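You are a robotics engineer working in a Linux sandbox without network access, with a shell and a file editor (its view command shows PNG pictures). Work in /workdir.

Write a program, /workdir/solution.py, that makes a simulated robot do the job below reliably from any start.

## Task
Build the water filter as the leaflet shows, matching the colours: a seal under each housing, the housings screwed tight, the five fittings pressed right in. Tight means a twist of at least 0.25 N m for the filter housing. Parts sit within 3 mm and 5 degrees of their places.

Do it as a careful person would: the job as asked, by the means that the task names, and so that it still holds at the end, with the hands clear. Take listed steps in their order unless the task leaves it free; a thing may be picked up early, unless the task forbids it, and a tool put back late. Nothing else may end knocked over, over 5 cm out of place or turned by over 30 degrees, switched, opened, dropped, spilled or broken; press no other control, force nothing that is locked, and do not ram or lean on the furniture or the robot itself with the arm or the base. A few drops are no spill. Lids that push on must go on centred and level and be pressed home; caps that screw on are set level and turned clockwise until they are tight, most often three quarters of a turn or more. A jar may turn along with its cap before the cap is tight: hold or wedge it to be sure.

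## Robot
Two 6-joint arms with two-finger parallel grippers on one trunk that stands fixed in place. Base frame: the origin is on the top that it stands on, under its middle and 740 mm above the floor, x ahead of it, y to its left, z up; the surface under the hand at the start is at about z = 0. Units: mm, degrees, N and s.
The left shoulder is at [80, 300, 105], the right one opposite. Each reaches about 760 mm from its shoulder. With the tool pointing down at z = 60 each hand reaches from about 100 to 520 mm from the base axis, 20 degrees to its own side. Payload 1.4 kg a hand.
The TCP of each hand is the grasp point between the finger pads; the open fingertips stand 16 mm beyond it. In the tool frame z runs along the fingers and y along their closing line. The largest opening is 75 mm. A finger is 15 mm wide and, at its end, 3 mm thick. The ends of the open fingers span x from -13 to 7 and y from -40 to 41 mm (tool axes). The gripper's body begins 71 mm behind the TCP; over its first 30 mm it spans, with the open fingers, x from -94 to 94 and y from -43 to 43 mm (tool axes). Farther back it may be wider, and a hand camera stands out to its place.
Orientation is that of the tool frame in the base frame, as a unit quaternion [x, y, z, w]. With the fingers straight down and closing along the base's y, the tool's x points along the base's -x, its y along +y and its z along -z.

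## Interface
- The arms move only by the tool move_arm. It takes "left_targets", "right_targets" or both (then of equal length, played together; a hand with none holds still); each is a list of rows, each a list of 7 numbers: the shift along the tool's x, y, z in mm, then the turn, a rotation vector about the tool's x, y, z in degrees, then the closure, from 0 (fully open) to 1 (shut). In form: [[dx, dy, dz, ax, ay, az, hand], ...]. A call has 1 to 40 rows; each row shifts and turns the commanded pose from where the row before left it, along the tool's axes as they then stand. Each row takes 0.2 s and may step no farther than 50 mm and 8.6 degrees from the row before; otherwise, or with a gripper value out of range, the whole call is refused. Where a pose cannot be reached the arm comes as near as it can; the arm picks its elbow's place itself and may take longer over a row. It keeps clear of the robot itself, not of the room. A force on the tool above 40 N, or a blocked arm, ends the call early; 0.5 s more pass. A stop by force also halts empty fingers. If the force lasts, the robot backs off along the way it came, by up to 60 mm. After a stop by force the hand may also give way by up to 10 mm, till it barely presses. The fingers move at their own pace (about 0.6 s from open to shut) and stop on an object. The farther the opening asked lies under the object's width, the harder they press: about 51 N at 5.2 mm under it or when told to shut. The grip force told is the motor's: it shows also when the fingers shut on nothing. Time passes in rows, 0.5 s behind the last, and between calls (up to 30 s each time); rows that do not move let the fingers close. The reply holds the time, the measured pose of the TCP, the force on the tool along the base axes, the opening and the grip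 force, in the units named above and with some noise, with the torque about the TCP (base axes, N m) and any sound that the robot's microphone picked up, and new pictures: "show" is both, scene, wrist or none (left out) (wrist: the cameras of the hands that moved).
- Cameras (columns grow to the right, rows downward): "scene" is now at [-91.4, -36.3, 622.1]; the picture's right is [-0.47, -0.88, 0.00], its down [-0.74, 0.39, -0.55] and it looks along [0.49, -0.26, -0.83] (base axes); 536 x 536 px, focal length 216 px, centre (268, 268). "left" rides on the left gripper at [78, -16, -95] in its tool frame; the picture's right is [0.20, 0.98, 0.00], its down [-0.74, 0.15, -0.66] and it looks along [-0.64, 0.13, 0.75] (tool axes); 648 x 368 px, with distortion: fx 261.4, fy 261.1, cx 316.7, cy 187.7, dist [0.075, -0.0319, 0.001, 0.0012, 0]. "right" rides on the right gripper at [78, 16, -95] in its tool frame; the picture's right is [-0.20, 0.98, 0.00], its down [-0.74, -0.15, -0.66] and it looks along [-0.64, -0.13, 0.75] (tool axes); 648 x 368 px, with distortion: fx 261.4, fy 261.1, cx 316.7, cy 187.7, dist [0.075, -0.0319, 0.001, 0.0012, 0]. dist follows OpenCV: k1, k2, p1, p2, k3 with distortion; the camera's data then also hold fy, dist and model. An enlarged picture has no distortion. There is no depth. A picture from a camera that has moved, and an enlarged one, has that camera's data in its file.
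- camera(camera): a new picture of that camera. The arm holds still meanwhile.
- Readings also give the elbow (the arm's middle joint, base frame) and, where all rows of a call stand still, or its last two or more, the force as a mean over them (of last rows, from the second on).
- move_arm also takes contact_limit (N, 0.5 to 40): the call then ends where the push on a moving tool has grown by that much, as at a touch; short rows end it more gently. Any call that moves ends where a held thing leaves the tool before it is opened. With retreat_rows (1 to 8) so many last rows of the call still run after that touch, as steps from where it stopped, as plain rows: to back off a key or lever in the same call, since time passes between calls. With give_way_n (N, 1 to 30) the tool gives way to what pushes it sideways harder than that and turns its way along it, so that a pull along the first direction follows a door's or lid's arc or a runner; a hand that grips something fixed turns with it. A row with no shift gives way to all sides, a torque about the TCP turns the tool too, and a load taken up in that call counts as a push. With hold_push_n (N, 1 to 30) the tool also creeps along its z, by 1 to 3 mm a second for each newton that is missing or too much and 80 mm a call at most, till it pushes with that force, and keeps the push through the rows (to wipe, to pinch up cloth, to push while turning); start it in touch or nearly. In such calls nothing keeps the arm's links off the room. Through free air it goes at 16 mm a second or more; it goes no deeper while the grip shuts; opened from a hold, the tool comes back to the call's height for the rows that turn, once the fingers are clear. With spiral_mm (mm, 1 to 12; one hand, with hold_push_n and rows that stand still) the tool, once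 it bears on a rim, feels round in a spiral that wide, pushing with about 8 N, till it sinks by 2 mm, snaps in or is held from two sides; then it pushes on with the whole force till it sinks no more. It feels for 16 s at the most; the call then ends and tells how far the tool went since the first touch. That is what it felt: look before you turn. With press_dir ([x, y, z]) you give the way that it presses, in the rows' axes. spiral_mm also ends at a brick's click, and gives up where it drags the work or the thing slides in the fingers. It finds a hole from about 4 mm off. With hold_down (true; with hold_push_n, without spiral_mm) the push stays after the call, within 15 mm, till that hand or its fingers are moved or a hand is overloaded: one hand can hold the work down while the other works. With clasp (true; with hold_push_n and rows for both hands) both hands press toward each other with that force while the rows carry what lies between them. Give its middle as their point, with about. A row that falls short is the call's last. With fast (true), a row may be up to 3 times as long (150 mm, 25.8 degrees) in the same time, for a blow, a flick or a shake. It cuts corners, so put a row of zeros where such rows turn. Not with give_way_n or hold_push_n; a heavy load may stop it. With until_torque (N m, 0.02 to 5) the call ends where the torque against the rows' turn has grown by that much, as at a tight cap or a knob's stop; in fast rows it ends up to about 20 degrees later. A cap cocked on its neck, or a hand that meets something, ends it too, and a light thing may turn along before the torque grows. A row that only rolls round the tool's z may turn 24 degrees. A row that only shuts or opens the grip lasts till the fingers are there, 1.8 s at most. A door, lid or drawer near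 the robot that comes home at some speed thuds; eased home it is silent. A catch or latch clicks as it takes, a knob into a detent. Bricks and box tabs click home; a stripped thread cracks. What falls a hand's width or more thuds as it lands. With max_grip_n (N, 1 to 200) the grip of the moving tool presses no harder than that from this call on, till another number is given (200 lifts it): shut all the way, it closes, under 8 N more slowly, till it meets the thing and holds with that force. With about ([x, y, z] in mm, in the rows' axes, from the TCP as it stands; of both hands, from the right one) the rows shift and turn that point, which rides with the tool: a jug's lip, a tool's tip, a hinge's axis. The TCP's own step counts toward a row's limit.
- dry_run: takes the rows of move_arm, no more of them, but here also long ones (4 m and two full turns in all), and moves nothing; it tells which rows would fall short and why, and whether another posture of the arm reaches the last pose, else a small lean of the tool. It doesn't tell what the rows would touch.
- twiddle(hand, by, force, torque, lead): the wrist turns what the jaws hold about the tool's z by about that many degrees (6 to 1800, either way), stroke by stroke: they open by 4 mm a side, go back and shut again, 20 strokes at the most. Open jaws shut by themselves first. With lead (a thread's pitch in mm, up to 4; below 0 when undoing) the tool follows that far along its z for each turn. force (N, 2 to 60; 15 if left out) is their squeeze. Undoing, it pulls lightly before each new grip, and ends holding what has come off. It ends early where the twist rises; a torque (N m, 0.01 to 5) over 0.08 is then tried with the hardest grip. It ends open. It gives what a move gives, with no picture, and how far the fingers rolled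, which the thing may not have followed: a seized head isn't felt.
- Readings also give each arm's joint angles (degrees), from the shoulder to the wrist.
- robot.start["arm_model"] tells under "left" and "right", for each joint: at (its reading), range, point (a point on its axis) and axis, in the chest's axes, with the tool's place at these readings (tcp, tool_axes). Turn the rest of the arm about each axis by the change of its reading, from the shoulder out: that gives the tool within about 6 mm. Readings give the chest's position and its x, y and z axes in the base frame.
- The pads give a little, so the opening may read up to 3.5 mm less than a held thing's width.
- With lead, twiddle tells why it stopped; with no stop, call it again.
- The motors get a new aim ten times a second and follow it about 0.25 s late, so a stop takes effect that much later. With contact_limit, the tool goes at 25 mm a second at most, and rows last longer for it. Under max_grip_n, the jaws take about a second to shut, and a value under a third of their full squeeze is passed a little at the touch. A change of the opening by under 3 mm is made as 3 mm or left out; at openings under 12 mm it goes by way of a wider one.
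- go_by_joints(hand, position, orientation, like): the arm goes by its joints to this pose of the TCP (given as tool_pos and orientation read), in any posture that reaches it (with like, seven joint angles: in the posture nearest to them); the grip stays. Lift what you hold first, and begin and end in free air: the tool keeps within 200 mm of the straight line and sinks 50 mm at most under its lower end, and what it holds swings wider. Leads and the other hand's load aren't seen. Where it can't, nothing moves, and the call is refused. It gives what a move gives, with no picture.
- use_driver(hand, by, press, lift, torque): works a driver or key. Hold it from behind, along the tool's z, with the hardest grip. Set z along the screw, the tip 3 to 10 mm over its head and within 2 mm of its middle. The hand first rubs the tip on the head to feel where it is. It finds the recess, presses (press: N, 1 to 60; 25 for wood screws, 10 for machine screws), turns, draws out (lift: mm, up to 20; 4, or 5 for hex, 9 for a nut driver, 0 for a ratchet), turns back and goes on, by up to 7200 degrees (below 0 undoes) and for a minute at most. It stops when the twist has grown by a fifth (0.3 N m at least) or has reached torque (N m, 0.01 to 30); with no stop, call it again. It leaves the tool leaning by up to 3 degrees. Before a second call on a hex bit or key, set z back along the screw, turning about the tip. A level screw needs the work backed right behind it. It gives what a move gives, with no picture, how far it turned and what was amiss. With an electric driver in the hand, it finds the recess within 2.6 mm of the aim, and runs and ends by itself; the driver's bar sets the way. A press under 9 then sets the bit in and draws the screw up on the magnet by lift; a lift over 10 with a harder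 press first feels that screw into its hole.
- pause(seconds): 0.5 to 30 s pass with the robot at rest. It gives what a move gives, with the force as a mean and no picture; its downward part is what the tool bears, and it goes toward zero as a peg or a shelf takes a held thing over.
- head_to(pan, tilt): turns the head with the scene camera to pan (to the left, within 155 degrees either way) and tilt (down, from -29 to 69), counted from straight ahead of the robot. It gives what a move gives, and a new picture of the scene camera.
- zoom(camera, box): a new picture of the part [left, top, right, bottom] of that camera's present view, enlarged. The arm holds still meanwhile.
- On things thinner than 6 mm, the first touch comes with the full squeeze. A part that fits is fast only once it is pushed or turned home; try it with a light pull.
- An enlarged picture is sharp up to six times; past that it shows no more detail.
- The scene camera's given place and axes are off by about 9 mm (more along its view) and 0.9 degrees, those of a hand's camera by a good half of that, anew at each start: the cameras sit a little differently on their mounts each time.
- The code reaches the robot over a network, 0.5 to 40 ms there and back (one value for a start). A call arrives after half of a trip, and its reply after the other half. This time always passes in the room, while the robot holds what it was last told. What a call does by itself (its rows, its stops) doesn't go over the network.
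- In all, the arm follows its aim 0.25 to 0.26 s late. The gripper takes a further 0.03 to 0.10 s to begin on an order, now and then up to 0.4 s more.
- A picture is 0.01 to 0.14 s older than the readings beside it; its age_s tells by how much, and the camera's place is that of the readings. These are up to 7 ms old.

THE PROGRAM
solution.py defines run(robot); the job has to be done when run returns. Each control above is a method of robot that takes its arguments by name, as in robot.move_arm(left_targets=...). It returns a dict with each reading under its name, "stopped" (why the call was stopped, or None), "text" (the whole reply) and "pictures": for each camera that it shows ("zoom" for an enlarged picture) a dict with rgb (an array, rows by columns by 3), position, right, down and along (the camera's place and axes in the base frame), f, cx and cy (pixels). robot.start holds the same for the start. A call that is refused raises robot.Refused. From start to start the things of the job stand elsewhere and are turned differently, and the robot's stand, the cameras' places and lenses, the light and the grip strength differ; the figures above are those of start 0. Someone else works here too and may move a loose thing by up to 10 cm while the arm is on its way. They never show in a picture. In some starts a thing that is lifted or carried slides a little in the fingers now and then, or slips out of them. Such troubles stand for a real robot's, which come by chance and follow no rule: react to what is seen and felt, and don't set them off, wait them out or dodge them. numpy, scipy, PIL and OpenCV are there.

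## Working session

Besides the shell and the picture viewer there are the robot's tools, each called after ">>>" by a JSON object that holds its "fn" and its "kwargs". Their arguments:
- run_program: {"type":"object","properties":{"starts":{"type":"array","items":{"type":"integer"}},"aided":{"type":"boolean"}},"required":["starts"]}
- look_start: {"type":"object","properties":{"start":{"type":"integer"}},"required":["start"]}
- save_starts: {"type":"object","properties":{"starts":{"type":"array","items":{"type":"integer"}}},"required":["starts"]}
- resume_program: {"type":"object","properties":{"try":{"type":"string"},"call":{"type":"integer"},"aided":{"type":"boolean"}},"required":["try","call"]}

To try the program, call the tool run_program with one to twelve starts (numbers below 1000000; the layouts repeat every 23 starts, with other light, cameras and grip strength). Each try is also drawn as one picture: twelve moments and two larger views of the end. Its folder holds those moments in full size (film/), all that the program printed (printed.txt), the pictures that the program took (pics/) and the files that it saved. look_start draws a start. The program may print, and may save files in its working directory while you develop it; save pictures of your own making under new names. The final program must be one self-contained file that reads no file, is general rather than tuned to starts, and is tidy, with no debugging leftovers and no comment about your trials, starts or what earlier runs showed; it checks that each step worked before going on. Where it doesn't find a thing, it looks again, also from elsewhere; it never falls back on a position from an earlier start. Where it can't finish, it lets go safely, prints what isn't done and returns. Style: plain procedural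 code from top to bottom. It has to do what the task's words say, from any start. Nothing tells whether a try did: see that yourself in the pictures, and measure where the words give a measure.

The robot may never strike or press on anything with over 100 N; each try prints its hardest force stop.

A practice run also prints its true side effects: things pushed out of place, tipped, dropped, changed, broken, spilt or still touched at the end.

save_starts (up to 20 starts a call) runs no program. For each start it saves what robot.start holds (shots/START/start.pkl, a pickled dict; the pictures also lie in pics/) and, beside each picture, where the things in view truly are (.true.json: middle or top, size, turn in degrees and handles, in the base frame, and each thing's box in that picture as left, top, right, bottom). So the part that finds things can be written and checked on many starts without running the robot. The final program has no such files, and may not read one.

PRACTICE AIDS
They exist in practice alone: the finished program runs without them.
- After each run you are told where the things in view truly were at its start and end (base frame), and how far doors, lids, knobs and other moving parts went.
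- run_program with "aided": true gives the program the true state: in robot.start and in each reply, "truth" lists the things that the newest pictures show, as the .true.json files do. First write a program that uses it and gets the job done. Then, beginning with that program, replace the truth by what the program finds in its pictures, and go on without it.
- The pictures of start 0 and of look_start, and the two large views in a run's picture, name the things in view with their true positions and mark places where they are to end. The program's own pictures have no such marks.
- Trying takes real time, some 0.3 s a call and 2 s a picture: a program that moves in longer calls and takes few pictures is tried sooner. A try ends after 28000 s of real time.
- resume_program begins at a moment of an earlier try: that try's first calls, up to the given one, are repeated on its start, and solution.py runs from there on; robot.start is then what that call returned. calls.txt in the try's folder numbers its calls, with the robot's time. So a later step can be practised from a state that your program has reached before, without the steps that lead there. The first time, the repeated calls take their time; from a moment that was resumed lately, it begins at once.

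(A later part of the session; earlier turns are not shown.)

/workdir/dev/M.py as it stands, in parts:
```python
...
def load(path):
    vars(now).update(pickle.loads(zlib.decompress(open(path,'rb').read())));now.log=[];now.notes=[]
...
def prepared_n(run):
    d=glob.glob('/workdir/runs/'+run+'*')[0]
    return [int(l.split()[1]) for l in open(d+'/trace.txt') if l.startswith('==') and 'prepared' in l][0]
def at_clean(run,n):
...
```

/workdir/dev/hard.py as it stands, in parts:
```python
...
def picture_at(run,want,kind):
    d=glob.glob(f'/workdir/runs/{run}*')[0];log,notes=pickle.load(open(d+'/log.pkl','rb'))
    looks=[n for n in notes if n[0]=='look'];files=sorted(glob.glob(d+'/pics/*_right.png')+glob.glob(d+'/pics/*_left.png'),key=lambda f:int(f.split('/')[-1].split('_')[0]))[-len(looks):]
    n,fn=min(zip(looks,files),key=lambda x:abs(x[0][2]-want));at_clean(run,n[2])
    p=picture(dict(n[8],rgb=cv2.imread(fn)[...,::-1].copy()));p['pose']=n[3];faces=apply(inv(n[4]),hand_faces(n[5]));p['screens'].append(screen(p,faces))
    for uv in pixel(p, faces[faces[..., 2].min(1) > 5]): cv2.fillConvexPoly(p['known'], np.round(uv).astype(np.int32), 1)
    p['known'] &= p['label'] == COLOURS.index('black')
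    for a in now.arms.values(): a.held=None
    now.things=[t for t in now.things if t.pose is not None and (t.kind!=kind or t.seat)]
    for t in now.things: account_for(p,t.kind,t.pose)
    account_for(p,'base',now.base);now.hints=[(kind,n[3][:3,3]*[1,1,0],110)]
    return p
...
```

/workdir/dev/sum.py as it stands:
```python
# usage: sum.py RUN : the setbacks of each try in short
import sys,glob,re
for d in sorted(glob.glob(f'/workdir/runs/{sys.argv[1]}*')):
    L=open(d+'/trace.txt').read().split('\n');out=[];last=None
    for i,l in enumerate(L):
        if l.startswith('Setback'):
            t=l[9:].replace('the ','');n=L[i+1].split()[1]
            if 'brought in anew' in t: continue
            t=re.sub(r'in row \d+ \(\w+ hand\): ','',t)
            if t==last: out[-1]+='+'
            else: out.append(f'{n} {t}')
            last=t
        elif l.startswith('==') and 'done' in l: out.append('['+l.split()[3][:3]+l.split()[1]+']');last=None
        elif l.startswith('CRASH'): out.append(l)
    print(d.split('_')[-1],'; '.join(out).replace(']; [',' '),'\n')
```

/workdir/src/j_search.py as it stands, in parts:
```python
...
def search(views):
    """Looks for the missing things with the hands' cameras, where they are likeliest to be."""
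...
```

>>> {"fn": "run_program", "kwargs": {"starts": [23,24,25,26,27,28,29,30,31,32,33,34], "aided": true}}

```text
start 23: the program ran to its end; ended at 1336 s after 600 calls; force stops 0; side effects: none; picture: runs/046_start23/film.png
truly, at the start (base frame, mm): filter base middle [293.0, -329.0, 27.0], turned -89.0 degrees; seal ring middle [426.0, -228.0, 19.0], turned 90.0 degrees; sediment cartridge middle [390.0, -115.0, 48.0], turned 70.0 degrees; seal ring middle [426.0, -315.0, 19.0], turned 90.0 degrees; carbon cartridge middle [463.0, -138.0, 48.0], turned -157.0 degrees; seal ring middle [426.0, -402.0, 19.0], turned 90.0 degrees; resin cartridge middle [214.0, -130.0, 48.0], turned -51.0 degrees; filter housing middle [68.0, -138.0, 28.0], turned -34.0 degrees; filter housing middle [285.0, -32.0, 28.0], turned 89.0 degrees; filter housing middle [495.0, -49.0, 53.0], turned 114.0 degrees; inlet elbow middle [468.0, -449.0, 8.0], turned 57.0 degrees; pressure gauge middle [588.0, -579.0, 19.0], turned -166.0 degrees; drain bung middle [501.0, -388.0, 11.0], turned 149.0 degrees; tap knob middle [164.0, -310.0, 15.0], turned 177.0 degrees; swan spout middle [258.0, -560.0, 75.0], turned -90.0 degrees; jet manifold middle [430.0, 300.0, 13.0], turned -90.0 degrees
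truly, at the end (base frame, mm): filter base middle [292.0, -330.0, 27.0], turned -89.0 degrees; seal ring middle [320.0, -242.0, 33.0], turned 120.0 degrees; sediment cartridge middle [321.0, -242.0, 78.0], turned 85.0 degrees; seal ring middle [324.0, -416.0, 33.0], turned 76.0 degrees; carbon cartridge middle [322.0, -329.0, 78.0], turned -153.0 degrees; seal ring middle [321.0, -329.0, 33.0], turned 23.0 degrees; resin cartridge middle [377.0, -264.0, 17.0], turned 1.0 degrees; filter housing middle [322.0, -329.0, 94.0], turned -170.0 degrees; filter housing middle [320.0, -242.0, 94.0], turned 161.0 degrees; filter housing middle [324.0, -416.0, 94.0], turned 51.0 degrees; inlet elbow middle [468.0, -449.0, 8.0], turned 57.0 degrees; pressure gauge middle [588.0, -579.0, 19.0], turned -166.0 degrees; drain bung middle [501.0, -388.0, 11.0], turned 149.0 degrees; tap knob middle [164.0, -310.0, 15.0], turned 177.0 degrees; swan spout middle [258.0, -560.0, 75.0], turned -90.0 degrees
the seal has slipped out
the seal does not sit right
the seal has slipped out
the seal does not sit right
the seal has slipped out
the seal does not sit right
 calls 600 cpu 274

start 24: the program ran to its end; ended at 2393 s after 777 calls; force stops 1, the hardest at 40 N; side effects: none; picture: runs/046_start24/film.png
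truly, at the start (base frame, mm): filter base middle [293.0, -115.0, 27.0], turned -90.0 degrees; seal ring middle [426.0, -28.0, 19.0], turned 90.0 degrees; sediment cartridge middle [80.0, -90.0, 48.0], turned 79.0 degrees; seal ring middle [426.0, -115.0, 19.0], turned 90.0 degrees; carbon cartridge middle [501.0, -214.0, 48.0], turned 77.0 degrees; seal ring middle [426.0, -202.0, 19.0], turned 90.0 degrees; resin cartridge middle [510.0, -76.0, 48.0], turned 26.0 degrees; filter housing middle [281.0, 70.0, 28.0], turned 170.0 degrees; filter housing middle [237.0, 186.0, 53.0], turned 96.0 degrees; filter housing middle [449.0, 120.0, 28.0], turned -97.0 degrees; inlet elbow middle [519.0, -154.0, 8.0], turned 31.0 degrees; drain bung middle [514.0, -5.0, 11.0], turned -12.0 degrees; tap knob middle [623.0, -351.0, 15.0], turned 110.0 degrees; swan spout middle [242.0, -347.0, 75.0], turned -99.0 degrees; pilot nozzle middle [398.0, 300.0, 38.0], turned 90.0 degrees; flame probe middle [398.0, 258.0, 38.0], turned 90.0 degrees
truly, at the end (base frame, mm): filter base middle [293.0, -113.0, 27.0], turned -91.0 degrees; seal ring middle [426.0, -28.0, 19.0], turned 90.0 degrees; sediment cartridge middle [80.0, -90.0, 48.0], turned 79.0 degrees; seal ring middle [426.0, -115.0, 19.0], turned 90.0 degrees; carbon cartridge middle [501.0, -214.0, 48.0], turned 77.0 degrees; seal ring middle [426.0, -202.0, 19.0], turned 90.0 degrees; resin cartridge middle [510.0, -76.0, 48.0], turned 26.0 degrees; filter housing middle [323.0, -113.0, 94.0], turned -92.0 degrees; filter housing middle [324.0, -26.0, 94.0], turned 85.0 degrees; filter housing middle [322.0, -200.0, 94.0], turned -37.0 degrees; inlet elbow middle [240.0, -4.0, 54.0], turned -92.0 degrees; pressure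 gauge middle [144.0, -373.0, 17.0], turned -75.0 degrees; drain bung middle [247.0, -112.0, 49.0], turned 173.0 degrees; tap knob middle [623.0, -351.0, 15.0], turned 110.0 degrees; swan spout middle [237.0, -292.0, 21.0], turned -9.0 degrees
the bung has slipped out
the bung is not in its socket
the fingers missed the bung
the left arm was stopped in row 1 (left hand): the force on the tool passed its limit at 40 N (the readings are from after the stop)
the fingers missed the bung
the gauge cannot be reached
 calls 777 cpu 952

start 25: the program ran to its end; ended at 1400 s after 596 calls; force stops 0; side effects: none; picture: runs/046_start25/film.png
truly, at the start (base frame, mm): filter base middle [293.0, -315.0, 27.0], turned -90.0 degrees; seal ring middle [427.0, -156.0, 19.0], turned 92.0 degrees; sediment cartridge middle [250.0, -124.0, 48.0], turned 71.0 degrees; seal ring middle [429.0, -243.0, 19.0], turned 92.0 degrees; carbon cartridge middle [511.0, -309.0, 48.0], turned -162.0 degrees; seal ring middle [432.0, -330.0, 19.0], turned 92.0 degrees; resin cartridge middle [515.0, -100.0, 48.0], turned -167.0 degrees; filter housing middle [133.0, -130.0, 28.0], turned -65.0 degrees; filter housing middle [286.0, -32.0, 28.0], turned -10.0 degrees; filter housing middle [493.0, -13.0, 28.0], turned 9.0 degrees; inlet elbow middle [198.0, -611.0, 8.0], turned -175.0 degrees; drain bung middle [176.0, -519.0, 11.0], turned 175.0 degrees; tap knob middle [433.0, -598.0, 12.0], turned 39.0 degrees; swan spout middle [288.0, -579.0, 75.0], turned -83.0 degrees; jet manifold middle [430.0, 300.0, 13.0], turned -90.0 degrees; seal board middle [429.0, -243.0, 9.0], turned -88.0 degrees
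truly, at the end (base frame, mm): filter base middle [293.0, -315.0, 27.0], turned -90.0 degrees; seal ring middle [324.0, -228.0, 33.0], turned 67.0 degrees; sediment cartridge middle [322.0, -228.0, 78.0], turned 120.0 degrees; carbon cartridge middle [323.0, -315.0, 78.0], turned 151.0 degrees; seal ring middle [323.0, -316.0, 33.0], turned 35.0 degrees; resin cartridge middle [322.0, -403.0, 78.0], turned 75.0 degrees; filter housing middle [322.0, -403.0, 94.0], turned -137.0 degrees; filter housing middle [323.0, -316.0, 94.0], turned 50.0 degrees; filter housing middle [323.0, -229.0, 94.0], turned 147.0 degrees; inlet elbow middle [198.0, -611.0, 8.0], turned -175.0 degrees; pressure gauge middle [138.0, -360.0, 19.0], turned -117.0 degrees; drain bung middle [176.0, -519.0, 11.0], turned 175.0 degrees; tap knob middle [433.0, -598.0, 12.0], turned 39.0 degrees; swan spout middle [288.0, -579.0, 75.0], turned -83.0 degrees
the seal has slipped out
the seal does not sit right
something is in the way of the seal
the seal has to be brought in anew
the seal has slipped out
the seal does not sit right
 calls 596 cpu 314

start 26: the program ran to its end; ended at 2148 s after 739 calls; force stops 0; side effects: none; picture: runs/046_start26/film.png
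truly, at the start (base frame, mm): filter base middle [293.0, -165.0, 27.0], turned -90.0 degrees; seal ring middle [417.0, -74.0, 19.0], turned 89.0 degrees; sediment cartridge middle [160.0, -147.0, 48.0], turned -81.0 degrees; seal ring middle [414.0, -161.0, 19.0], turned 89.0 degrees; carbon cartridge middle [406.0, -3.0, 48.0], turned -75.0 degrees; seal ring middle [412.0, -248.0, 19.0], turned 89.0 degrees; resin cartridge middle [487.0, 49.0, 48.0], turned 32.0 degrees; filter housing middle [226.0, 73.0, 28.0], turned -140.0 degrees; filter housing middle [354.0, 91.0, 53.0], turned 104.0 degrees; filter housing middle [491.0, 158.0, 28.0], turned 145.0 degrees; inlet elbow middle [285.0, -457.0, 8.0], turned 59.0 degrees; pressure gauge middle [613.0, -428.0, 19.0], turned 15.0 degrees; drain bung middle [350.0, -469.0, 11.0], turned -59.0 degrees; tap knob middle [396.0, -312.0, 15.0], turned -93.0 degrees; spark plug middle [398.0, 292.0, 38.0], turned 90.0 degrees; pilot nozzle middle [398.0, 250.0, 38.0], turned 90.0 degrees
truly, at the end (base frame, mm): filter base middle [293.0, -165.0, 27.0], turned -90.0 degrees; sediment cartridge middle [160.0, -147.0, 48.0], turned -81.0 degrees; seal ring middle [414.0, -161.0, 19.0], turned 89.0 degrees; carbon cartridge middle [406.0, -3.0, 48.0], turned -75.0 degrees; seal ring middle [412.0, -248.0, 19.0], turned 89.0 degrees; resin cartridge middle [487.0, 49.0, 48.0], turned 32.0 degrees; filter housing middle [323.0, -165.0, 94.0], turned -88.0 degrees; filter housing middle [323.0, -78.0, 94.0], turned 100.0 degrees; filter housing middle [323.0, -252.0, 94.0], turned 90.0 degrees; inlet elbow middle [239.0, -57.0, 54.0], turned -91.0 degrees; pressure gauge middle [247.0, -111.0, 52.0], turned -140.0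 degrees; swan spout middle [249.0, -231.0, 28.0], turned -147.0 degrees
the bung has slipped out
the bung does not keep still
the bung does not keep still
the bung does not keep still
GAVE UP bung
the gauge has slipped out
 calls 739 cpu 749

start 27: the program ran to its end; ended at 2886 s after 891 calls; force stops 0; side effects: none; picture: runs/046_start27/film.png
truly, at the start (base frame, mm): filter base middle [284.0, -103.0, 27.0], turned 89.0 degrees; seal ring middle [418.0, -38.0, 19.0], turned 89.0 degrees; sediment cartridge middle [545.0, 181.0, 48.0], turned -142.0 degrees; seal ring middle [416.0, -125.0, 19.0], turned 89.0 degrees; carbon cartridge middle [499.0, -107.0, 48.0], turned 161.0 degrees; seal ring middle [415.0, -212.0, 19.0], turned 89.0 degrees; resin cartridge middle [150.0, -27.0, 48.0], turned -9.0 degrees; filter housing middle [148.0, 107.0, 28.0], turned 104.0 degrees; filter housing middle [328.0, 110.0, 28.0], turned -114.0 degrees; filter housing middle [445.0, 140.0, 28.0], turned -94.0 degrees; inlet elbow middle [505.0, -200.0, 8.0], turned 85.0 degrees; pressure gauge middle [431.0, -371.0, 19.0], turned -4.0 degrees; drain bung middle [424.0, -299.0, 11.0], turned 35.0 degrees; swan spout middle [133.0, -378.0, 75.0], turned -84.0 degrees; pilot nozzle middle [398.0, 300.0, 38.0], turned 90.0 degrees; flame probe middle [398.0, 258.0, 38.0], turned 90.0 degrees
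truly, at the end (base frame, mm): filter base middle [284.0, -103.0, 27.0], turned 89.0 degrees; seal ring middle [418.0, -38.0, 19.0], turned 89.0 degrees; sediment cartridge middle [545.0, 181.0, 48.0], turned -142.0 degrees; seal ring middle [417.0, -125.0, 19.0], turned 89.0 degrees; carbon cartridge middle [499.0, -107.0, 48.0], turned 161.0 degrees; seal ring middle [415.0, -209.0, 19.0], turned 89.0 degrees; resin cartridge middle [150.0, -27.0, 48.0], turned -9.0 degrees; filter housing middle [254.0, -102.0, 94.0], turned -77.0 degrees; filter housing middle [252.0, -189.0, 94.0], turned -65.0 degrees; filter housing middle [256.0, -15.0, 94.0], turned -69.0 degrees; pressure gauge middle [111.0, 122.0, 17.0], turned 119.0 degrees; drain bung middle [330.0, -104.0, 49.0], turned 119.0 degrees; tap knob middle [222.0, -411.0, 15.0], turned 2.0 degrees; swan spout middle [379.0, -256.0, 30.0], turned 80.0 degrees
the bung has slipped out
the gauge has slipped out
the gauge is not in its socket
the gauge cannot be brought to its place
the gauge cannot be brought to its place
GAVE UP gauge
 calls 891 cpu 1206

start 28: the program ran to its end; ended at 2163 s after 718 calls; force stops 0; side effects: none; picture: runs/046_start28/film.png
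truly, at the start (base frame, mm): filter base middle [302.0, -221.0, 27.0], turned -89.0 degrees; seal ring middle [423.0, -127.0, 19.0], turned 90.0 degrees; sediment cartridge middle [432.0, -39.0, 48.0], turned 92.0 degrees; seal ring middle [424.0, -214.0, 19.0], turned 90.0 degrees; carbon cartridge middle [500.0, -153.0, 48.0], turned 125.0 degrees; seal ring middle [425.0, -301.0, 19.0], turned 90.0 degrees; resin cartridge middle [280.0, 93.0, 48.0], turned 108.0 degrees; filter housing middle [145.0, 2.0, 28.0], turned -35.0 degrees; filter housing middle [277.0, 0.0, 53.0], turned 99.0 degrees; filter housing middle [412.0, 86.0, 28.0], turned -4.0 degrees; inlet elbow middle [362.0, -510.0, 8.0], turned -51.0 degrees; pressure gauge middle [485.0, -396.0, 19.0], turned 123.0 degrees; drain bung middle [134.0, -187.0, 11.0], turned -53.0 degrees; tap knob middle [506.0, -222.0, 15.0], turned -31.0 degrees; swan spout middle [124.0, -494.0, 75.0], turned -83.0 degrees; spark plug middle [398.0, 242.0, 38.0], turned 90.0 degrees
truly, at the end (base frame, mm): filter base middle [301.0, -222.0, 27.0], turned -89.0 degrees; seal ring middle [424.0, -127.0, 19.0], turned 91.0 degrees; sediment cartridge middle [432.0, -39.0, 48.0], turned 92.0 degrees; seal ring middle [424.0, -214.0, 19.0], turned 90.0 degrees; carbon cartridge middle [500.0, -153.0, 48.0], turned 125.0 degrees; seal ring middle [425.0, -301.0, 19.0], turned 90.0 degrees; resin cartridge middle [280.0, 93.0, 48.0], turned 108.0 degrees; filter housing middle [331.0, -221.0, 94.0], turned -23.0 degrees; filter housing middle [329.0, -134.0, 94.0], turned 102.0 degrees; filter housing middle [332.0, -308.0, 94.0], turned 163.0 degrees; inlet elbow middle [245.0, -115.0, 54.0], turned -89.0 degrees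; pressure gauge middle [254.0, -169.0, 52.0], turned 170.0 degrees; drain bung middle [194.0, 33.0, 11.0], turned -118.0 degrees; tap knob middle [506.0, -222.0, 15.0], turned -31.0 degrees; swan spout middle [124.0, -494.0, 75.0], turned -83.0 degrees
the housing has slid in the fingers
the housing has to be brought in anew
the housing does not sit right
the bung has slipped out
the bung is not pressed home
the bung is not in its socket
 calls 718 cpu 1040

start 29: the program ran to its end; ended at 1772 s after 667 calls; force stops 0; side effects: none; picture: runs/046_start29/film.png
truly, at the start (base frame, mm): filter base middle [300.0, -82.0, 27.0], turned -92.0 degrees; seal ring middle [432.0, -42.0, 19.0], turned 88.0 degrees; sediment cartridge middle [176.0, -150.0, 48.0], turned 89.0 degrees; seal ring middle [430.0, -129.0, 19.0], turned 88.0 degrees; carbon cartridge middle [137.0, 150.0, 48.0], turned 60.0 degrees; seal ring middle [428.0, -216.0, 19.0], turned 88.0 degrees; resin cartridge middle [163.0, -215.0, 48.0], turned 52.0 degrees; filter housing middle [157.0, 34.0, 53.0], turned 96.0 degrees; filter housing middle [299.0, 161.0, 28.0], turned 63.0 degrees; filter housing middle [479.0, 109.0, 28.0], turned -146.0 degrees; inlet elbow middle [512.0, -207.0, 8.0], turned 10.0 degrees; drain bung middle [584.0, -369.0, 11.0], turned -78.0 degrees; tap knob middle [487.0, -332.0, 15.0], turned 71.0 degrees; swan spout middle [213.0, -375.0, 75.0], turned -83.0 degrees; pilot nozzle middle [398.0, 300.0, 38.0], turned 90.0 degrees; flame probe middle [398.0, 258.0, 38.0], turned 90.0 degrees
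truly, at the end (base frame, mm): filter base middle [300.0, -82.0, 27.0], turned -91.0 degrees; seal ring middle [432.0, -42.0, 19.0], turned 89.0 degrees; sediment cartridge middle [176.0, -150.0, 48.0], turned 89.0 degrees; seal ring middle [430.0, -130.0, 19.0], turned 88.0 degrees; carbon cartridge middle [137.0, 150.0, 48.0], turned 60.0 degrees; seal ring middle [427.0, -216.0, 19.0], turned 89.0 degrees; resin cartridge middle [163.0, -215.0, 48.0], turned 52.0 degrees; filter housing middle [332.0, 4.0, 94.0], turned 72.0 degrees; filter housing middle [328.0, -170.0, 94.0], turned -84.0 degrees; filter housing middle [330.0, -83.0, 94.0], turned -156.0 degrees; inlet elbow middle [249.0, 27.0, 54.0], turned -92.0 degrees; pressure gauge middle [255.0, -27.0, 52.0], turned -41.0 degrees; drain bung middle [254.0, -81.0, 50.0], turned -133.0 degrees; tap knob middle [487.0, -332.0, 15.0], turned 71.0 degrees; swan spout middle [213.0, -375.0, 75.0], turned -83.0 degrees
the housing does not go in
the housing has to be brought in anew
the housing does not sit right
a place is out of reach
the bung has slipped out
the fingers missed the bung
 calls 667 cpu 572

start 30: the program ran to its end; ended at 1206 s after 565 calls; force stops 0; side effects: none; picture: runs/046_start30/film.png
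truly, at the start (base frame, mm): filter base middle [290.0, -123.0, 27.0], turned -89.0 degrees; seal ring middle [468.0, 9.0, 19.0], turned 90.0 degrees; sediment cartridge middle [151.0, -32.0, 48.0], turned -78.0 degrees; seal ring middle [468.0, -78.0, 19.0], turned 90.0 degrees; carbon cartridge middle [89.0, -5.0, 48.0], turned 149.0 degrees; seal ring middle [469.0, -165.0, 19.0], turned 90.0 degrees; resin cartridge middle [330.0, 87.0, 48.0], turned 114.0 degrees; filter housing middle [154.0, 157.0, 28.0], turned 16.0 degrees; filter housing middle [292.0, 187.0, 28.0], turned 175.0 degrees; filter housing middle [425.0, 132.0, 28.0], turned -90.0 degrees; inlet elbow middle [486.0, -290.0, 8.0], turned -68.0 degrees; pressure gauge middle [532.0, -360.0, 19.0], turned -109.0 degrees; drain bung middle [126.0, -217.0, 11.0], turned 13.0 degrees; tap knob middle [311.0, -418.0, 15.0], turned -7.0 degrees; swan spout middle [232.0, -358.0, 75.0], turned -92.0 degrees; pilot nozzle middle [398.0, 300.0, 38.0], turned 90.0 degrees
truly, at the end (base frame, mm): filter base middle [290.0, -123.0, 27.0], turned -89.0 degrees; seal ring middle [321.0, -122.0, 33.0], turned 87.0 degrees; sediment cartridge middle [319.0, -35.0, 78.0], turned -164.0 degrees; seal ring middle [319.0, -36.0, 33.0], turned -93.0 degrees; carbon cartridge middle [320.0, -123.0, 78.0], turned 71.0 degrees; seal ring middle [323.0, -210.0, 33.0], turned 94.0 degrees; resin cartridge middle [321.0, -210.0, 78.0], turned 90.0 degrees; filter housing middle [320.0, -123.0, 94.0], turned 157.0 degrees; filter housing middle [319.0, -36.0, 94.0], turned 74.0 degrees; filter housing middle [322.0, -210.0, 94.0], turned -112.0 degrees; inlet elbow middle [486.0, -290.0, 8.0], turned -68.0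 degrees; pressure gauge middle [532.0, -360.0, 19.0], turned -109.0 degrees; drain bung middle [126.0, -217.0, 11.0], turned 13.0 degrees; tap knob middle [311.0, -418.0, 15.0], turned -7.0 degrees; swan spout middle [232.0, -358.0, 75.0], turned -92.0 degrees
the seal has slipped out
the seal does not sit right
the seal has slipped out
the seal does not sit right
the right arm was stopped in row 6 (right hand): the held thing left the tool
the seal has slipped out
 calls 565 cpu 249

start 31: the program ran to its end; ended at 1852 s after 648 calls; force stops 0; side effects: none; picture: runs/046_start31/film.png
truly, at the start (base frame, mm): filter base middle [218.0, -122.0, 27.0], turned 100.0 degrees; seal ring middle [416.0, -32.0, 19.0], turned 87.0 degrees; sediment cartridge middle [286.0, 68.0, 48.0], turned -26.0 degrees; seal ring middle [411.0, -118.0, 19.0], turned 87.0 degrees; carbon cartridge middle [376.0, 60.0, 48.0], turned 9.0 degrees; seal ring middle [406.0, -205.0, 19.0], turned 87.0 degrees; resin cartridge middle [464.0, 203.0, 48.0], turned 88.0 degrees; filter housing middle [197.0, 192.0, 28.0], turned 10.0 degrees; filter housing middle [313.0, 169.0, 28.0], turned -119.0 degrees; filter housing middle [450.0, 110.0, 53.0], turned 93.0 degrees; inlet elbow middle [510.0, -409.0, 8.0], turned -46.0 degrees; pressure gauge middle [358.0, -422.0, 19.0], turned 69.0 degrees; drain bung middle [341.0, -170.0, 11.0], turned 72.0 degrees; tap knob middle [425.0, -421.0, 15.0], turned 11.0 degrees; swan spout middle [258.0, -360.0, 75.0], turned -90.0 degrees; pilot nozzle middle [398.0, 300.0, 38.0], turned 90.0 degrees
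truly, at the end (base frame, mm): filter base middle [218.0, -122.0, 27.0], turned 100.0 degrees; seal ring middle [416.0, -32.0, 19.0], turned 87.0 degrees; sediment cartridge middle [286.0, 68.0, 48.0], turned -26.0 degrees; seal ring middle [411.0, -118.0, 19.0], turned 87.0 degrees; carbon cartridge middle [376.0, 60.0, 48.0], turned 9.0 degrees; seal ring middle [406.0, -205.0, 19.0], turned 87.0 degrees; resin cartridge middle [464.0, 203.0, 48.0], turned 88.0 degrees; filter housing middle [189.0, -128.0, 94.0], turned -87.0 degrees; filter housing middle [204.0, -213.0, 94.0], turned 173.0 degrees; filter housing middle [173.0, -42.0, 94.0], turned 12.0 degrees; inlet elbow middle [506.0, -409.0, 8.0], turned -11.0 degrees; pressure gauge middle [371.0, -407.0, 19.0], turned 56.0 degrees; drain bung middle [263.0, -114.0, 50.0], turned 151.0 degrees; tap knob middle [433.0, -431.0, 15.0], turned -72.0 degrees; swan spout middle [258.0, -360.0, 75.0], turned -89.0 degrees
the fingers missed the bung
the bung has slipped out
the fingers missed the gauge
the fingers missed the gauge
the fingers missed the gauge
the right arm was stopped in row 6 (right hand): the held thing left the tool
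 calls 648 cpu 676

start 32: the program ran to its end; ended at 1387 s after 663 calls; force stops 0; side effects: none; picture: runs/046_start32/film.png
truly, at the start (base frame, mm): filter base middle [293.0, -165.0, 27.0], turned -90.0 degrees; seal ring middle [426.0, -78.0, 19.0], turned 90.0 degrees; sediment cartridge middle [502.0, 168.0, 48.0], turned 16.0 degrees; seal ring middle [426.0, -165.0, 19.0], turned 90.0 degrees; carbon cartridge middle [478.0, 18.0, 48.0], turned -82.0 degrees; seal ring middle [426.0, -252.0, 19.0], turned 90.0 degrees; resin cartridge middle [135.0, -63.0, 48.0], turned 61.0 degrees; filter housing middle [246.0, 99.0, 28.0], turned 23.0 degrees; filter housing middle [412.0, 10.0, 28.0], turned 90.0 degrees; filter housing middle [428.0, 109.0, 53.0], turned 100.0 degrees; inlet elbow middle [207.0, -339.0, 8.0], turned -61.0 degrees; pressure gauge middle [493.0, -314.0, 19.0], turned -64.0 degrees; drain bung middle [514.0, -150.0, 11.0], turned -80.0 degrees; tap knob middle [505.0, -236.0, 15.0], turned 68.0 degrees; swan spout middle [276.0, -427.0, 75.0], turned -99.0 degrees; spark plug middle [398.0, 292.0, 38.0], turned 90.0 degrees
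truly, at the end (base frame, mm): filter base middle [292.0, -165.0, 27.0], turned -90.0 degrees; seal ring middle [321.0, -164.0, 33.0], turned 102.0 degrees; sediment cartridge middle [322.0, -78.0, 78.0], turned -11.0 degrees; seal ring middle [323.0, -252.0, 33.0], turned -49.0 degrees; carbon cartridge middle [322.0, -165.0, 78.0], turned -105.0 degrees; seal ring middle [322.0, -77.0, 33.0], turned 101.0 degrees; resin cartridge middle [322.0, -252.0, 78.0], turned 20.0 degrees; filter housing middle [322.0, -165.0, 94.0], turned -143.0 degrees; filter housing middle [322.0, -252.0, 94.0], turned -152.0 degrees; filter housing middle [321.0, -78.0, 94.0], turned 43.0 degrees; inlet elbow middle [207.0, -339.0, 8.0], turned -61.0 degrees; pressure gauge middle [493.0, -314.0, 19.0], turned -64.0 degrees; drain bung middle [514.0, -150.0, 11.0], turned -80.0 degrees; tap knob middle [504.0, -285.0, 15.0], turned -100.0 degrees; swan spout middle [276.0, -427.0, 75.0], turned -99.0 degrees
the seal has slipped out
the seal does not sit right
the right arm was stopped in row 4 (right hand): the held thing left the tool
the seal has slipped out
the seal does not sit right
the seal has slipped out
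 calls 663 cpu 256

start 33: the program ran to its end; ended at 1576 s after 672 calls; force stops 0; side effects: none; picture: runs/046_start33/film.png
truly, at the start (base frame, mm): filter base middle [307.0, -318.0, 27.0], turned -91.0 degrees; seal ring middle [447.0, -247.0, 19.0], turned 88.0 degrees; sediment cartridge middle [127.0, -211.0, 48.0], turned -133.0 degrees; seal ring middle [444.0, -334.0, 19.0], turned 88.0 degrees; carbon cartridge middle [190.0, -273.0, 48.0], turned 178.0 degrees; seal ring middle [441.0, -420.0, 19.0], turned 88.0 degrees; resin cartridge middle [316.0, -138.0, 48.0], turned -44.0 degrees; filter housing middle [124.0, -78.0, 28.0], turned -121.0 degrees; filter housing middle [295.0, -21.0, 28.0], turned -12.0 degrees; filter housing middle [474.0, -24.0, 28.0], turned -7.0 degrees; inlet elbow middle [362.0, -621.0, 8.0], turned 164.0 degrees; pressure gauge middle [536.0, -610.0, 19.0], turned -98.0 degrees; drain bung middle [156.0, -506.0, 11.0], turned -8.0 degrees; tap knob middle [192.0, -452.0, 15.0], turned -51.0 degrees; swan spout middle [258.0, -560.0, 75.0], turned -90.0 degrees; jet manifold middle [430.0, 300.0, 13.0], turned -90.0 degrees
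truly, at the end (base frame, mm): filter base middle [307.0, -318.0, 27.0], turned -91.0 degrees; seal ring middle [335.0, -406.0, 33.0], turned -112.0 degrees; sediment cartridge middle [338.0, -231.0, 78.0], turned 113.0 degrees; seal ring middle [337.0, -318.0, 33.0], turned -54.0 degrees; carbon cartridge middle [337.0, -318.0, 78.0], turned -134.0 degrees; seal ring middle [339.0, -231.0, 33.0], turned 145.0 degrees; resin cartridge middle [335.0, -404.0, 78.0], turned -77.0 degrees; filter housing middle [338.0, -231.0, 94.0], turned 20.0 degrees; filter housing middle [337.0, -318.0, 94.0], turned 135.0 degrees; filter housing middle [335.0, -405.0, 94.0], turned 150.0 degrees; inlet elbow middle [362.0, -621.0, 8.0], turned 164.0 degrees; pressure gauge middle [536.0, -610.0, 19.0], turned -98.0 degrees; drain bung middle [156.0, -506.0, 11.0], turned -8.0 degrees; tap knob middle [192.0, -452.0, 15.0], turned -51.0 degrees; swan spout middle [258.0, -560.0, 75.0], turned -90.0 degrees
the seal has slipped out
the seal does not sit right
the right arm was stopped in row 6 (right hand): the held thing left the tool
the seal does not sit right
the right arm was stopped in row 9 (right hand): the held thing left the tool
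the seal does not sit right
 calls 672 cpu 427

start 34: the program ran to its end; ended at 1558 s after 645 calls; force stops 1, the hardest at 47 N; side effects: wf bung on the floor; bn frame was pushed out of place; picture: runs/046_start34/film.png
truly, at the start (base frame, mm): filter base middle [273.0, -119.0, 27.0], turned 86.0 degrees; seal ring middle [421.0, -11.0, 19.0], turned 90.0 degrees; sediment cartridge middle [141.0, -137.0, 48.0], turned -39.0 degrees; seal ring middle [421.0, -98.0, 19.0], turned 90.0 degrees; carbon cartridge middle [461.0, 101.0, 48.0], turned 177.0 degrees; seal ring middle [421.0, -185.0, 19.0], turned 90.0 degrees; resin cartridge middle [501.0, -54.0, 48.0], turned 35.0 degrees; filter housing middle [109.0, 77.0, 28.0], turned 64.0 degrees; filter housing middle [257.0, 160.0, 53.0], turned 115.0 degrees; filter housing middle [365.0, 129.0, 28.0], turned 110.0 degrees; inlet elbow middle [392.0, -412.0, 8.0], turned 39.0 degrees; pressure gauge middle [500.0, -272.0, 19.0], turned -32.0 degrees; drain bung middle [498.0, -179.0, 11.0], turned 47.0 degrees; tap knob middle [559.0, -389.0, 15.0], turned 50.0 degrees; swan spout middle [258.0, -360.0, 75.0], turned -90.0 degrees; pilot nozzle middle [398.0, 300.0, 38.0], turned 90.0 degrees
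truly, at the end (base frame, mm): filter base middle [285.0, -101.0, 38.0], turned 163.0 degrees; seal ring middle [423.0, -12.0, 18.0], turned 91.0 degrees; sediment cartridge middle [138.0, -189.0, 17.0], turned -13.0 degrees; carbon cartridge middle [461.0, 101.0, 48.0], turned 177.0 degrees; resin cartridge middle [503.0, -53.0, 48.0], turned 36.0 degrees; filter housing middle [271.0, -130.0, 104.0], turned 96.0 degrees; filter housing middle [188.0, -105.0, 97.0], turned 151.0 degrees; filter housing middle [354.0, -156.0, 110.0], turned -52.0 degrees; inlet elbow middle [169.0, 146.0, 8.0], turned 96.0 degrees; pressure gauge middle [348.0, -73.0, 69.0], turned -143.0 degrees; tap knob middle [559.0, -389.0, 15.0], turned 50.0 degrees; swan spout middle [258.0, -360.0, 75.0], turned -90.0 degrees
the right arm was stopped in row 6 (right hand): the held thing left the tool
the housing has slipped out
the bung has slipped out
the fingers missed the bung
the fingers missed the bung
the left arm was stopped in row 21 (left hand): the held thing left the tool
 calls 645 cpu 435
```

```bash
cd /workdir; python dev/sum.py 046 | grep -v '^$' | sed 's/the right arm was stopped/stop/;s/right arm was stopped held thing left tool/LEFT/g;s/left arm was stopped held thing left tool/LEFT/g;s/ has slipped out/ slip/g;s/does not sit right/nsit/g' | cut -c1-900; grep -h CRASH runs/046*/printed.txt
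```

```text
start23 63 seal slip; 76 seal nsit; [sea97]; 110 seal slip; 121 seal nsit; [sea145]; 158 seal slip; 169 seal nsit; 179 fingers missed seal; 192 seal did not come along+; 216 fingers missed seal; 228 seal did not come along; 242 seal slip; [sea246]; 260 orange slip; 273 orange nsit; 292 fingers missed orange; 306 LEFT; 322 fingers missed orange; 333 orange did not come along; 349 fingers missed orange; 362 LEFT; 365 GAVE UP orange; [ora365 yel385]; 397 black slip; 410 black nsit; [bla460 hou494]; 508 housing slip; [hou540 hou599] 
start24 [hou103 hou147 hou189]; 208 bung slip; 236 bung is not in its socket; 254 fingers missed bung; 286 left arm was stopped force on tool passed its limit at 40 N (readings are from after stop); 304 fingers missed bung; [bun374]; 389 gauge cannot be reached; 418 gauge does not keep still; 456 fingers missed gauge; 467 there is no clear way+; 474 gauge cannot be reached+; 477 GAVE UP gauge; [gau477]; 491 fingers missed elbow; 512 elbow slip; [elb594]; 615 spout slip; 650 spout is not in its socket; 774 spout does not keep still; 774 GAVE UP spout; [spo774] 
start25 76 seal slip; 89 seal nsit; 114 something is in way of seal; [sea144]; 157 seal slip; 170 seal nsit; [sea212]; 244 seal slip; [sea278 ora300]; 314 yellow slip; 325 yellow nsit; [yel352]; 366 black slip; 379 black nsit; [bla450 hou489 hou534]; 547 housing slip; [hou595] 
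start26 [hou73 hou127 hou201]; 216 bung slip; 305 bung does not keep still++; 385 GAVE UP bung; [bun385]; 402 gauge slip; [gau435]; 459 elbow slip; [elb556]; 572 spout slip; 605 spout is not in its socket; 666 spout does not keep still; 738 no spout is to be found; 738 GAVE UP spout; [spo738] 
start27 [hou104 hou146 hou204]; 218 bung slip; [bun276]; 290 gauge slip; 316 gauge is not in its socket; 416 gauge cannot be brought to its place+; 508 GAVE UP gauge; [gau508]; 530 elbow slip; 580 left arm was stopped arm was blocked; [elb614]; 636 spout slip; 638 a place is out of reach; 667 spout is not in its socket; 715 no spout is to be found; 756 LEFT; 757 spout slip; 890 no spout is to be found; 890 GAVE UP spout; [spo890] 
start28 [hou87]; 99 housing has slid in fingers; 125 housing nsit; [hou171 hou228]; 251 bung slip; 336 bung is not pressed home; 351 bung is not in its socket; 434 bung cannot be brought to its place; 435 GAVE UP bung; [bun435]; 449 gauge slip; 477 gauge is not in its socket; [gau613]; 628 elbow slip; [elb717] 
start29 [hou72]; 151 housing does not go in; 194 housing nsit; 217 a place is out of reach; [hou253 hou295]; 312 bung slip; 339 fingers missed bung; [bun404]; 418 gauge slip; [gau508]; 526 elbow slip; 552 elbow is not in its socket; [elb666] 
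start30 60 seal slip; 73 seal nsit; [sea104]; 118 seal slip; 131 seal nsit; [sea184]; 201 LEFT; 202 seal slip; [sea231]; 246 yellow slip; 259 yellow nsit; [yel281 bla304]; 319 orange slip; 332 orange nsit; [ora380]; 398 housing slip; 409 housing nsit; [hou436 hou478]; 502 LEFT; [hou564] 
start31 [hou87 hou135 hou197]; 225 fingers missed bung; 248 bung slip; [bun378]; 415 fingers missed gauge++; 465 LEFT; 466 gauge slip; 485 fingers missed gauge++; 521 GAVE UP gauge; [gau521]; 540 fingers missed elbow++++++; 645 GAVE UP elbow; [elb645] 
start32 60 seal slip; 73 seal nsit; 89 LEFT; [sea93]; 108 seal slip; 121 seal nsit; [sea164]; 186 seal slip; 199 seal nsit; 219 fingers missed seal; [sea246 yel269]; 285 black slip; 298 black nsit; [bla329]; 345 LEFT; 358 orange nsit; 453 orange cannot be brought to its place; [ora516 hou543 hou585]; 599 housing slip; [hou662] 
start33 62 seal slip; 75 seal nsit; 110 LEFT; 121 seal nsit; 136 LEFT; 151 seal nsit; [sea223]; 242 seal slip; 253 seal nsit; [sea290]; 307 seal slip; 318 seal nsit; [sea357 ora379 yel399]; 413 black slip; 426 black nsit; [bla482]; 499 housing slip; [hou558 hou596]; 614 housing slip; [hou669] 
start34 [hou79 hou116]; 126 LEFT; 127 housing slip; [hou182]; 197 bung slip; 217 fingers missed bung+; 241 LEFT; 242 bung slip; 314 fingers missed bung; 347 bung cannot be reached; 358 left arm was stopped force on tool passed its limit at 47 N (readings are from after stop); 361 GAVE UP bung; [bun361]; 376 gauge slip; 402 gauge is not in its socket; 427 left arm was stopped arm was blocked; [gau448]; 461 elbow slip; 503 base is not to be seen+++; 578 elbow is not in its socket; 588 LEFT; 589 elbow slip; 636 left hand did not get to its place; 638 GAVE UP elbow; [elb644] 
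```

```bash
cd /workdir; cat > dev/tt.py <<'EOF'
# trace with the truth merged in: tt.py RUN from to kind[,kind] [drop-regex]
import sys,glob,pickle,re,numpy as np
run,a,b,kinds=sys.argv[1],int(sys.argv[2]),int(sys.argv[3]),sys.argv[4].split(',');drop=sys.argv[5] if len(sys.argv)>5 else 'XXXX'
d=glob.glob('/workdir/runs/'+run+'*')[0];log,notes=pickle.load(open(d+'/log.pkl','rb'))
NAME={'base':'filter base','seal':'seal ring','yellow':'sediment cartridge','black':'carbon cartridge','orange':'resin cartridge','housing':'filter housing','elbow':'inlet elbow','gauge':'pressure gauge','bung':'drain bung','knob':'tap knob','spout':'swan spout','rack':'rack','board':'seal board'}
ev=[];last={}
for i,l in enumerate(log):
    for t in (l[2].get('truth') or []) if l else []:
        for k in kinds:
            if NAME[k] in t['name']:
                v=np.array(t.get('middle',t.get('top')));turn=t.get('turn_deg',t.get('turn',t.get('turned')))
                seen=last.setdefault(k,[])
                if not any(np.abs(v-w).max()<2.5 for w in seen[-(4 if k in('seal','housing') else 1):]):
                    seen.append(v);ev.append((i+1,f"   TRUE {i+1} {k} {v.round().astype(int)} turn {turn} size {t.get('size')}"))
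n=0;out=[]
for l in open(d+'/trace.txt'):
    m=re.search(r' (\d+)[ \n]',l)
    if m and not l.startswith('Setback'): n=int(m.group(1))
    if a<=n<=b and not re.search(r'^   at \d+ \[.[a-z]|^  turn|^== .* held|'+drop,l): out.append((n,re.sub(' +',' ',l.rstrip()[:170]).replace('[ ','[').replace(' ]',']')))
for _,l in sorted(out+[e for e in ev if a<=e[0]<=b],key=lambda e:e[0]): print(l)
EOF
python - <<'EOF'
import pickle
log,notes=pickle.load(open('/workdir/runs/046_start34/log.pkl','rb'))
print([l[2]['truth'][:2] for l in log if l[2].get('truth')][5])
EOF
python dev/tt.py 046_start34 183 365 bung,base 'held|off|review|search'
```

```text
[{'name': 'filter base', 'centre': [273.0, -119.0, 27.0], 'size': [270.0, 136.0, 53.0], 'yaw': 86.0, 'tilt': 0, 'foot_top_z': [0.0, 53.0]}, {'name': 'seal ring', 'centre': [421.0, -11.0, 19.0], 'size': [58.0, 58.0, 5.0], 'yaw': 90.0, 'tilt': 0, 'foot_top_z': [16.0, 21.0]}]AttributeError: 'NoneType' object has no attribute 'rint'

The above exception was the direct cause of the following exception:

Traceback (most recent call last):
  File "/workdir/dev/tt.py", line 14, in <module>
    seen.append(v);ev.append((i+1,f"   TRUE {i+1} {k} {v.round().astype(int)} turn {turn} size {t.get('size')}"))
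                                                       ~~~~~~~^^
TypeError: loop of ufunc does not support argument 0 of type NoneType which has no callable rint method
```

```bash
cd /workdir; sed -i "s/v=np.array(t.get('middle',t.get('top')));turn=.*/v=np.array(t['centre'])/; s/ turn {turn} size {t.get('size')}/ yaw {t['yaw']:.0f} tilt {t.get('tilt')} z {t.get('foot_top_z')}/" dev/tt.py; python dev/tt.py 046_start34 183 365 bung,base 'held|off|review|search'
```

```text
PLAN 183 bung 19.3 right [498.1 -174.7 10.] relay [1. 0. -0.2] [-24.6 0. 14.3] [0 0 -28]
 seen 187 bung 0.77 0.95 [494.3 -178.9 8.6] [-3.8 -4.3 -1.4] [-0.7 -0.8 -0.]
 at 190 [0.4 0.1 -0.3] [-0.3 0.3 0.5]
 grip 191 19.3 20.5 [0.9 0.9 1.4] [-2.3 -1.5 1.4]
   TRUE 192 bung [ 495 -178   30] yaw -23 tilt 89 z [19.0, 41.0]
 LAY 193 18.7 [271.6 91.8 10.] [-1. -0.1 0.]
DROP 194 bung [427.7 -78.5 100.7]
   TRUE 194 bung [441 -71  95] yaw -101 tilt 95 z [82.0, 107.0]
   TRUE 195 bung [456 -54  11] yaw -98 tilt 94 z [-4.0, 27.0]
Setback: the bung has slipped out
 found 209 bung 0.79 [455.9 -49.8 10.] [1. -0. -0.]
PLAN 209 bung 24.9 right [455.9 -49.8 10.] relay odd [0.8 -0.6 0.2] [-19. 11.3 14.] [0 0 -40]
 seen 212 bung 0.84 0.98 [456.1 -51.8 9.9] [0.2 -2. -0.1] [1. -0.1 -0.]
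 at 214 [-0.7 -0.4 1.9] [2.9 4.4 0.4]
 grip 215 0.0 21.857725 [5.1 0.1 -10.9] [0.6 1.6 0.8]
Setback: the fingers missed the bung
   TRUE 215 bung [455 -63  12] yaw -101 tilt 95 z [-4.0, 27.0]
PLAN 219 bung 25.5 left [456.1 -51.8 9.9] relay odd [0.8 0.6 0.3] [-21.9 -14.9 10.6] [0 0 -40]
 seen 223 bung 0.90 0.98 [453. -56.2 9.6] [-3.2 -4.5 -0.4] [1. -0. -0.1]
 at 226 [2.7 4.2 -3.3] [1.8 -3. -1.]
 grip 227 0.0 21.852882 [4.8 4.7 -5.1] [0.1 -0.6 -0.4]
Setback: the fingers missed the bung
   TRUE 227 bung [454 -70  12] yaw 116 tilt 95 z [-2.0, 25.0]
PLAN 231 bung 29.5 left [453. -56.2 9.6] relay odd [0.8 0.5 0.3] [-24.1 -10.8 8.2] [0 0 -40]
 seen 234 bung 0.98 1.00 [452.5 -61.9 9.7] [-0.5 -5.6 0.1] [1. 0. -0.1]
 at 237 [-0.3 -0.9 1.3] [-1.3 1.4 0.5]
 grip 238 22.3 22.383595 [-0.1 -0.5 1.2] [0.2 -0.3 0.4]
   TRUE 239 bung [453 -68  37] yaw 114 tilt 96 z [23.0, 50.0]
 LAY 240 18.7 [148.3 79.4 10.] [1. 0.3 0.]
STOP 241 [-0.2 0.1 -0.2] [-88.1 -21.8 57.2 28.9 24.6 41.2] [-13. -19.4 53.2 -25.8 15.2 -11.6]
   TRUE 241 bung [-45 -54  11] yaw -60 tilt 92 z [-2.0, 23.0]
Setback: the bung has slipped out
   TRUE 243 bung [ 174  297 -682] yaw -1 tilt 152 z [-702.0, -662.0]
   TRUE 245 bung [ 344  442 -729] yaw 78 tilt 90 z [-743.0, -716.0]
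 found 258 bung 0.42 [420.7 -65. 16.] [0. 0. -1.]
PLAN 258 bung 33.9 left [420.7 -65. 16.] relay odd [0.8 -0.2 0.5] [3. 1. 11.6] [0 0 -40]
 seen 261 bung 0.55 0.86 [403.5 -134.6 9.8] [-17.2 -69.6 -6.2] [-0.2 0.9 0.3]
 seen 263 bung 0.30 0.41 [400. -8.4 42.9] [-20.7 56.6 26.9] [-0. 0. 1.]
 found 279 bung 0.68 [193.9 547.9 10.] [0.4 -0.9 0.]
PLAN 279 bung 19.3 left [193.9 547.9 10.] relay [1. 0. 0.2] [-21.7 0. 6.2] [0 0 -28]
 seen 283 bung -0.12 0.00 [198.4 551. 10.] [4.5 3.1 0.] [0.4 -0.9 0.]
 seen 285 bung 0.64 0.99 [224.9 445.6 9.9] [31.1 -102.3 -0.1] [0.3 0.9 0.3]
PLAN 286 bung 22.9 left [224.9 445.6 9.9] relay odd [0.2 -0.9 -0.2] [0.9 15.6 14.7] [0 0 -40]
 seen 289 bung 0.53 0.96 [220.1 468.5 15.7] [-4.8 23. 5.8] [0.6 -0.1 0.8]
 seen 291 bung 0.77 0.97 [228.1 486.7 9.9] [3.2 41.1 -0.1] [-0.2 -0.9 0.3]
PLAN 292 bung 24.8 left [228.1 486.7 9.9] relay odd [0.1 1. -0.3] [0.9 -15.3 15.] [0 0 -40]
 seen 295 bung 0.45 0.97 [227.8 454. 15.9] [-0.3 -32.7 6.] [0. 0. -1.]
 seen 297 bung 0.80 1.00 [240. 479.3 17.5] [11.9 -7.3 7.6] [-0.5 -0.1 0.9]
PLAN 298 bung 13.6 left [240. 479.3 17.5] relay odd [0. -0. -1.] [4. 1.8 36.7] [0 0 -40]
 seen 301 bung 0.49 0.92 [229.1 468.9 17.1] [-10.9 -10.5 -0.4] [0.3 0.2 0.9]
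 seen 303 bung 0.68 1.00 [240. 457.2 16.2] [0. -22.2 -1.3] [-0.6 0.2 0.8]
PLAN 304 bung 16.3 left [240. 457.2 16.2] relay odd [-0.1 -0. -1.] [11.1 0.8 40.] [0 0 -40]
 seen 307 bung 0.50 0.96 [235.5 463.3 16.5] [-4.6 6.1 0.3] [-0.6 0.2 0.8]
 seen 309 bung 0.69 1.00 [237.4 465.3 16.4] [-2.6 8.1 0.1] [-0.6 0.2 0.8]
 at 312 [12.4 -0.5 -12.9] [-8. -0.5 12.4]
Something is in the way to the bung
 grip 312 29.8 17.945198 [12.4 -0.5 -12.9] [-8. -0.5 12.4]
Setback: the fingers missed the bung
PLAN 315 bung 17.8 left [237.4 465.3 16.4] relay odd [-0.4 -0. -0.9] [17.6 1.9 36.7] [0 0 -40]
 seen 318 bung 0.53 1.00 [248.6 461.3 16.] [11.2 -4. -0.3] [0. -0. 1.]
 seen 320 bung 0.63 1.00 [266.8 453.9 10.] [29.4 -11.4 -6.4] [-0.9 0.3 -0.]
PLAN 321 bung 46.4 left [266.8 453.9 10.] relay odd [0.1 0.9 -0.5] [-2.3 -14.7 28.5] [0 0 -40]
 seen 325 bung -0.08 0.00 [253.1 442.6 9.5] [-13.7 -11.2 -0.5] [-1. 0.2 -0.]
 seen 327 bung 0.63 1.00 [253.7 499.7 16.] [-13.1 45.8 6.] [-0. -0. -1.]
PLAN 328 bung 70.4 left [253.7 499.7 16.] relay odd [-0.6 0. 0.8] [17.3 -4.5 -1.6] [0 0 -40]
 seen 331 bung 0.56 1.00 [253.9 464.8 16.9] [0.2 -34.8 0.9] [-0.2 -0.1 1.]
 seen 333 bung 0.60 0.78 [262.4 438.2 9.9] [8.8 -61.5 -6.1] [0.3 0.9 0.3]
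PLAN 334 bung 70.6 left [262.4 438.2 9.9] relay odd [-0.8 0.3 0.4] [16.9 -10.6 10.1] [0 0 -40]
 seen 338 bung -0.11 0.00 [270.6 446.5 10.1] [8.2 8.3 0.2] [0.3 0.9 0.3]
 seen 340 bung 0.78 0.98 [252.3 480. 9.9] [-10.2 41.8 0.] [-0.9 -0.4 0.3]
PLAN 341 bung 27.6 left [252.3 480. 9.9] relay odd [-0.5 0.4 -0.8] [19.6 -6.7 34.5] [0 0 -40]
 seen 344 bung 0.50 0.99 [252.9 470.1 16.8] [0.6 -9.9 6.9] [-0. -0.3 -1.]
 seen 346 bung 0.80 1.00 [265.3 478. 14.7] [13.1 -2. 4.8] [-0.4 -0.6 0.7]
Setback: the bung cannot be reached
PLAN 348 bung 85.7 left [265.3 478. 14.7] relay odd [0. -0. -1.] [0.9 -2.7 42.8] [0 0 -40]
 seen 351 bung 0.50 0.96 [287.6 576.7 9.9] [22.3 98.6 -4.8] [0.1 -0.9 0.3]
 seen 353 bung 0.73 0.99 [270.5 473.2 15.] [5.2 -4.9 0.3] [-0.5 -0.6 0.6]
 at 357 [-3.5 -2.2 -1.2] [-4.4 -4.6 7.1]
STOP 358 [-2.4 -2.9 2.5] [38.3 -34.8 72.5 1.4 6.5 -21.5] [0.5 3.3 1.5 -2.6 1.2 0.5]
Setback: the left arm was stopped in row 1 (left hand): the force on the tool passed its limit at 47 N (the readings are from after the stop)
Setback: GAVE UP bung
 at 361
== 361 gave up cpu 311 t 966
== 361 done bung cpu 311 t 966
PLAN 362 gauge 1.5 right [502.3 -267.3 18.3] [0.2 0. -1.] [-5.6 0. 39.5] [0 0 -28]
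```

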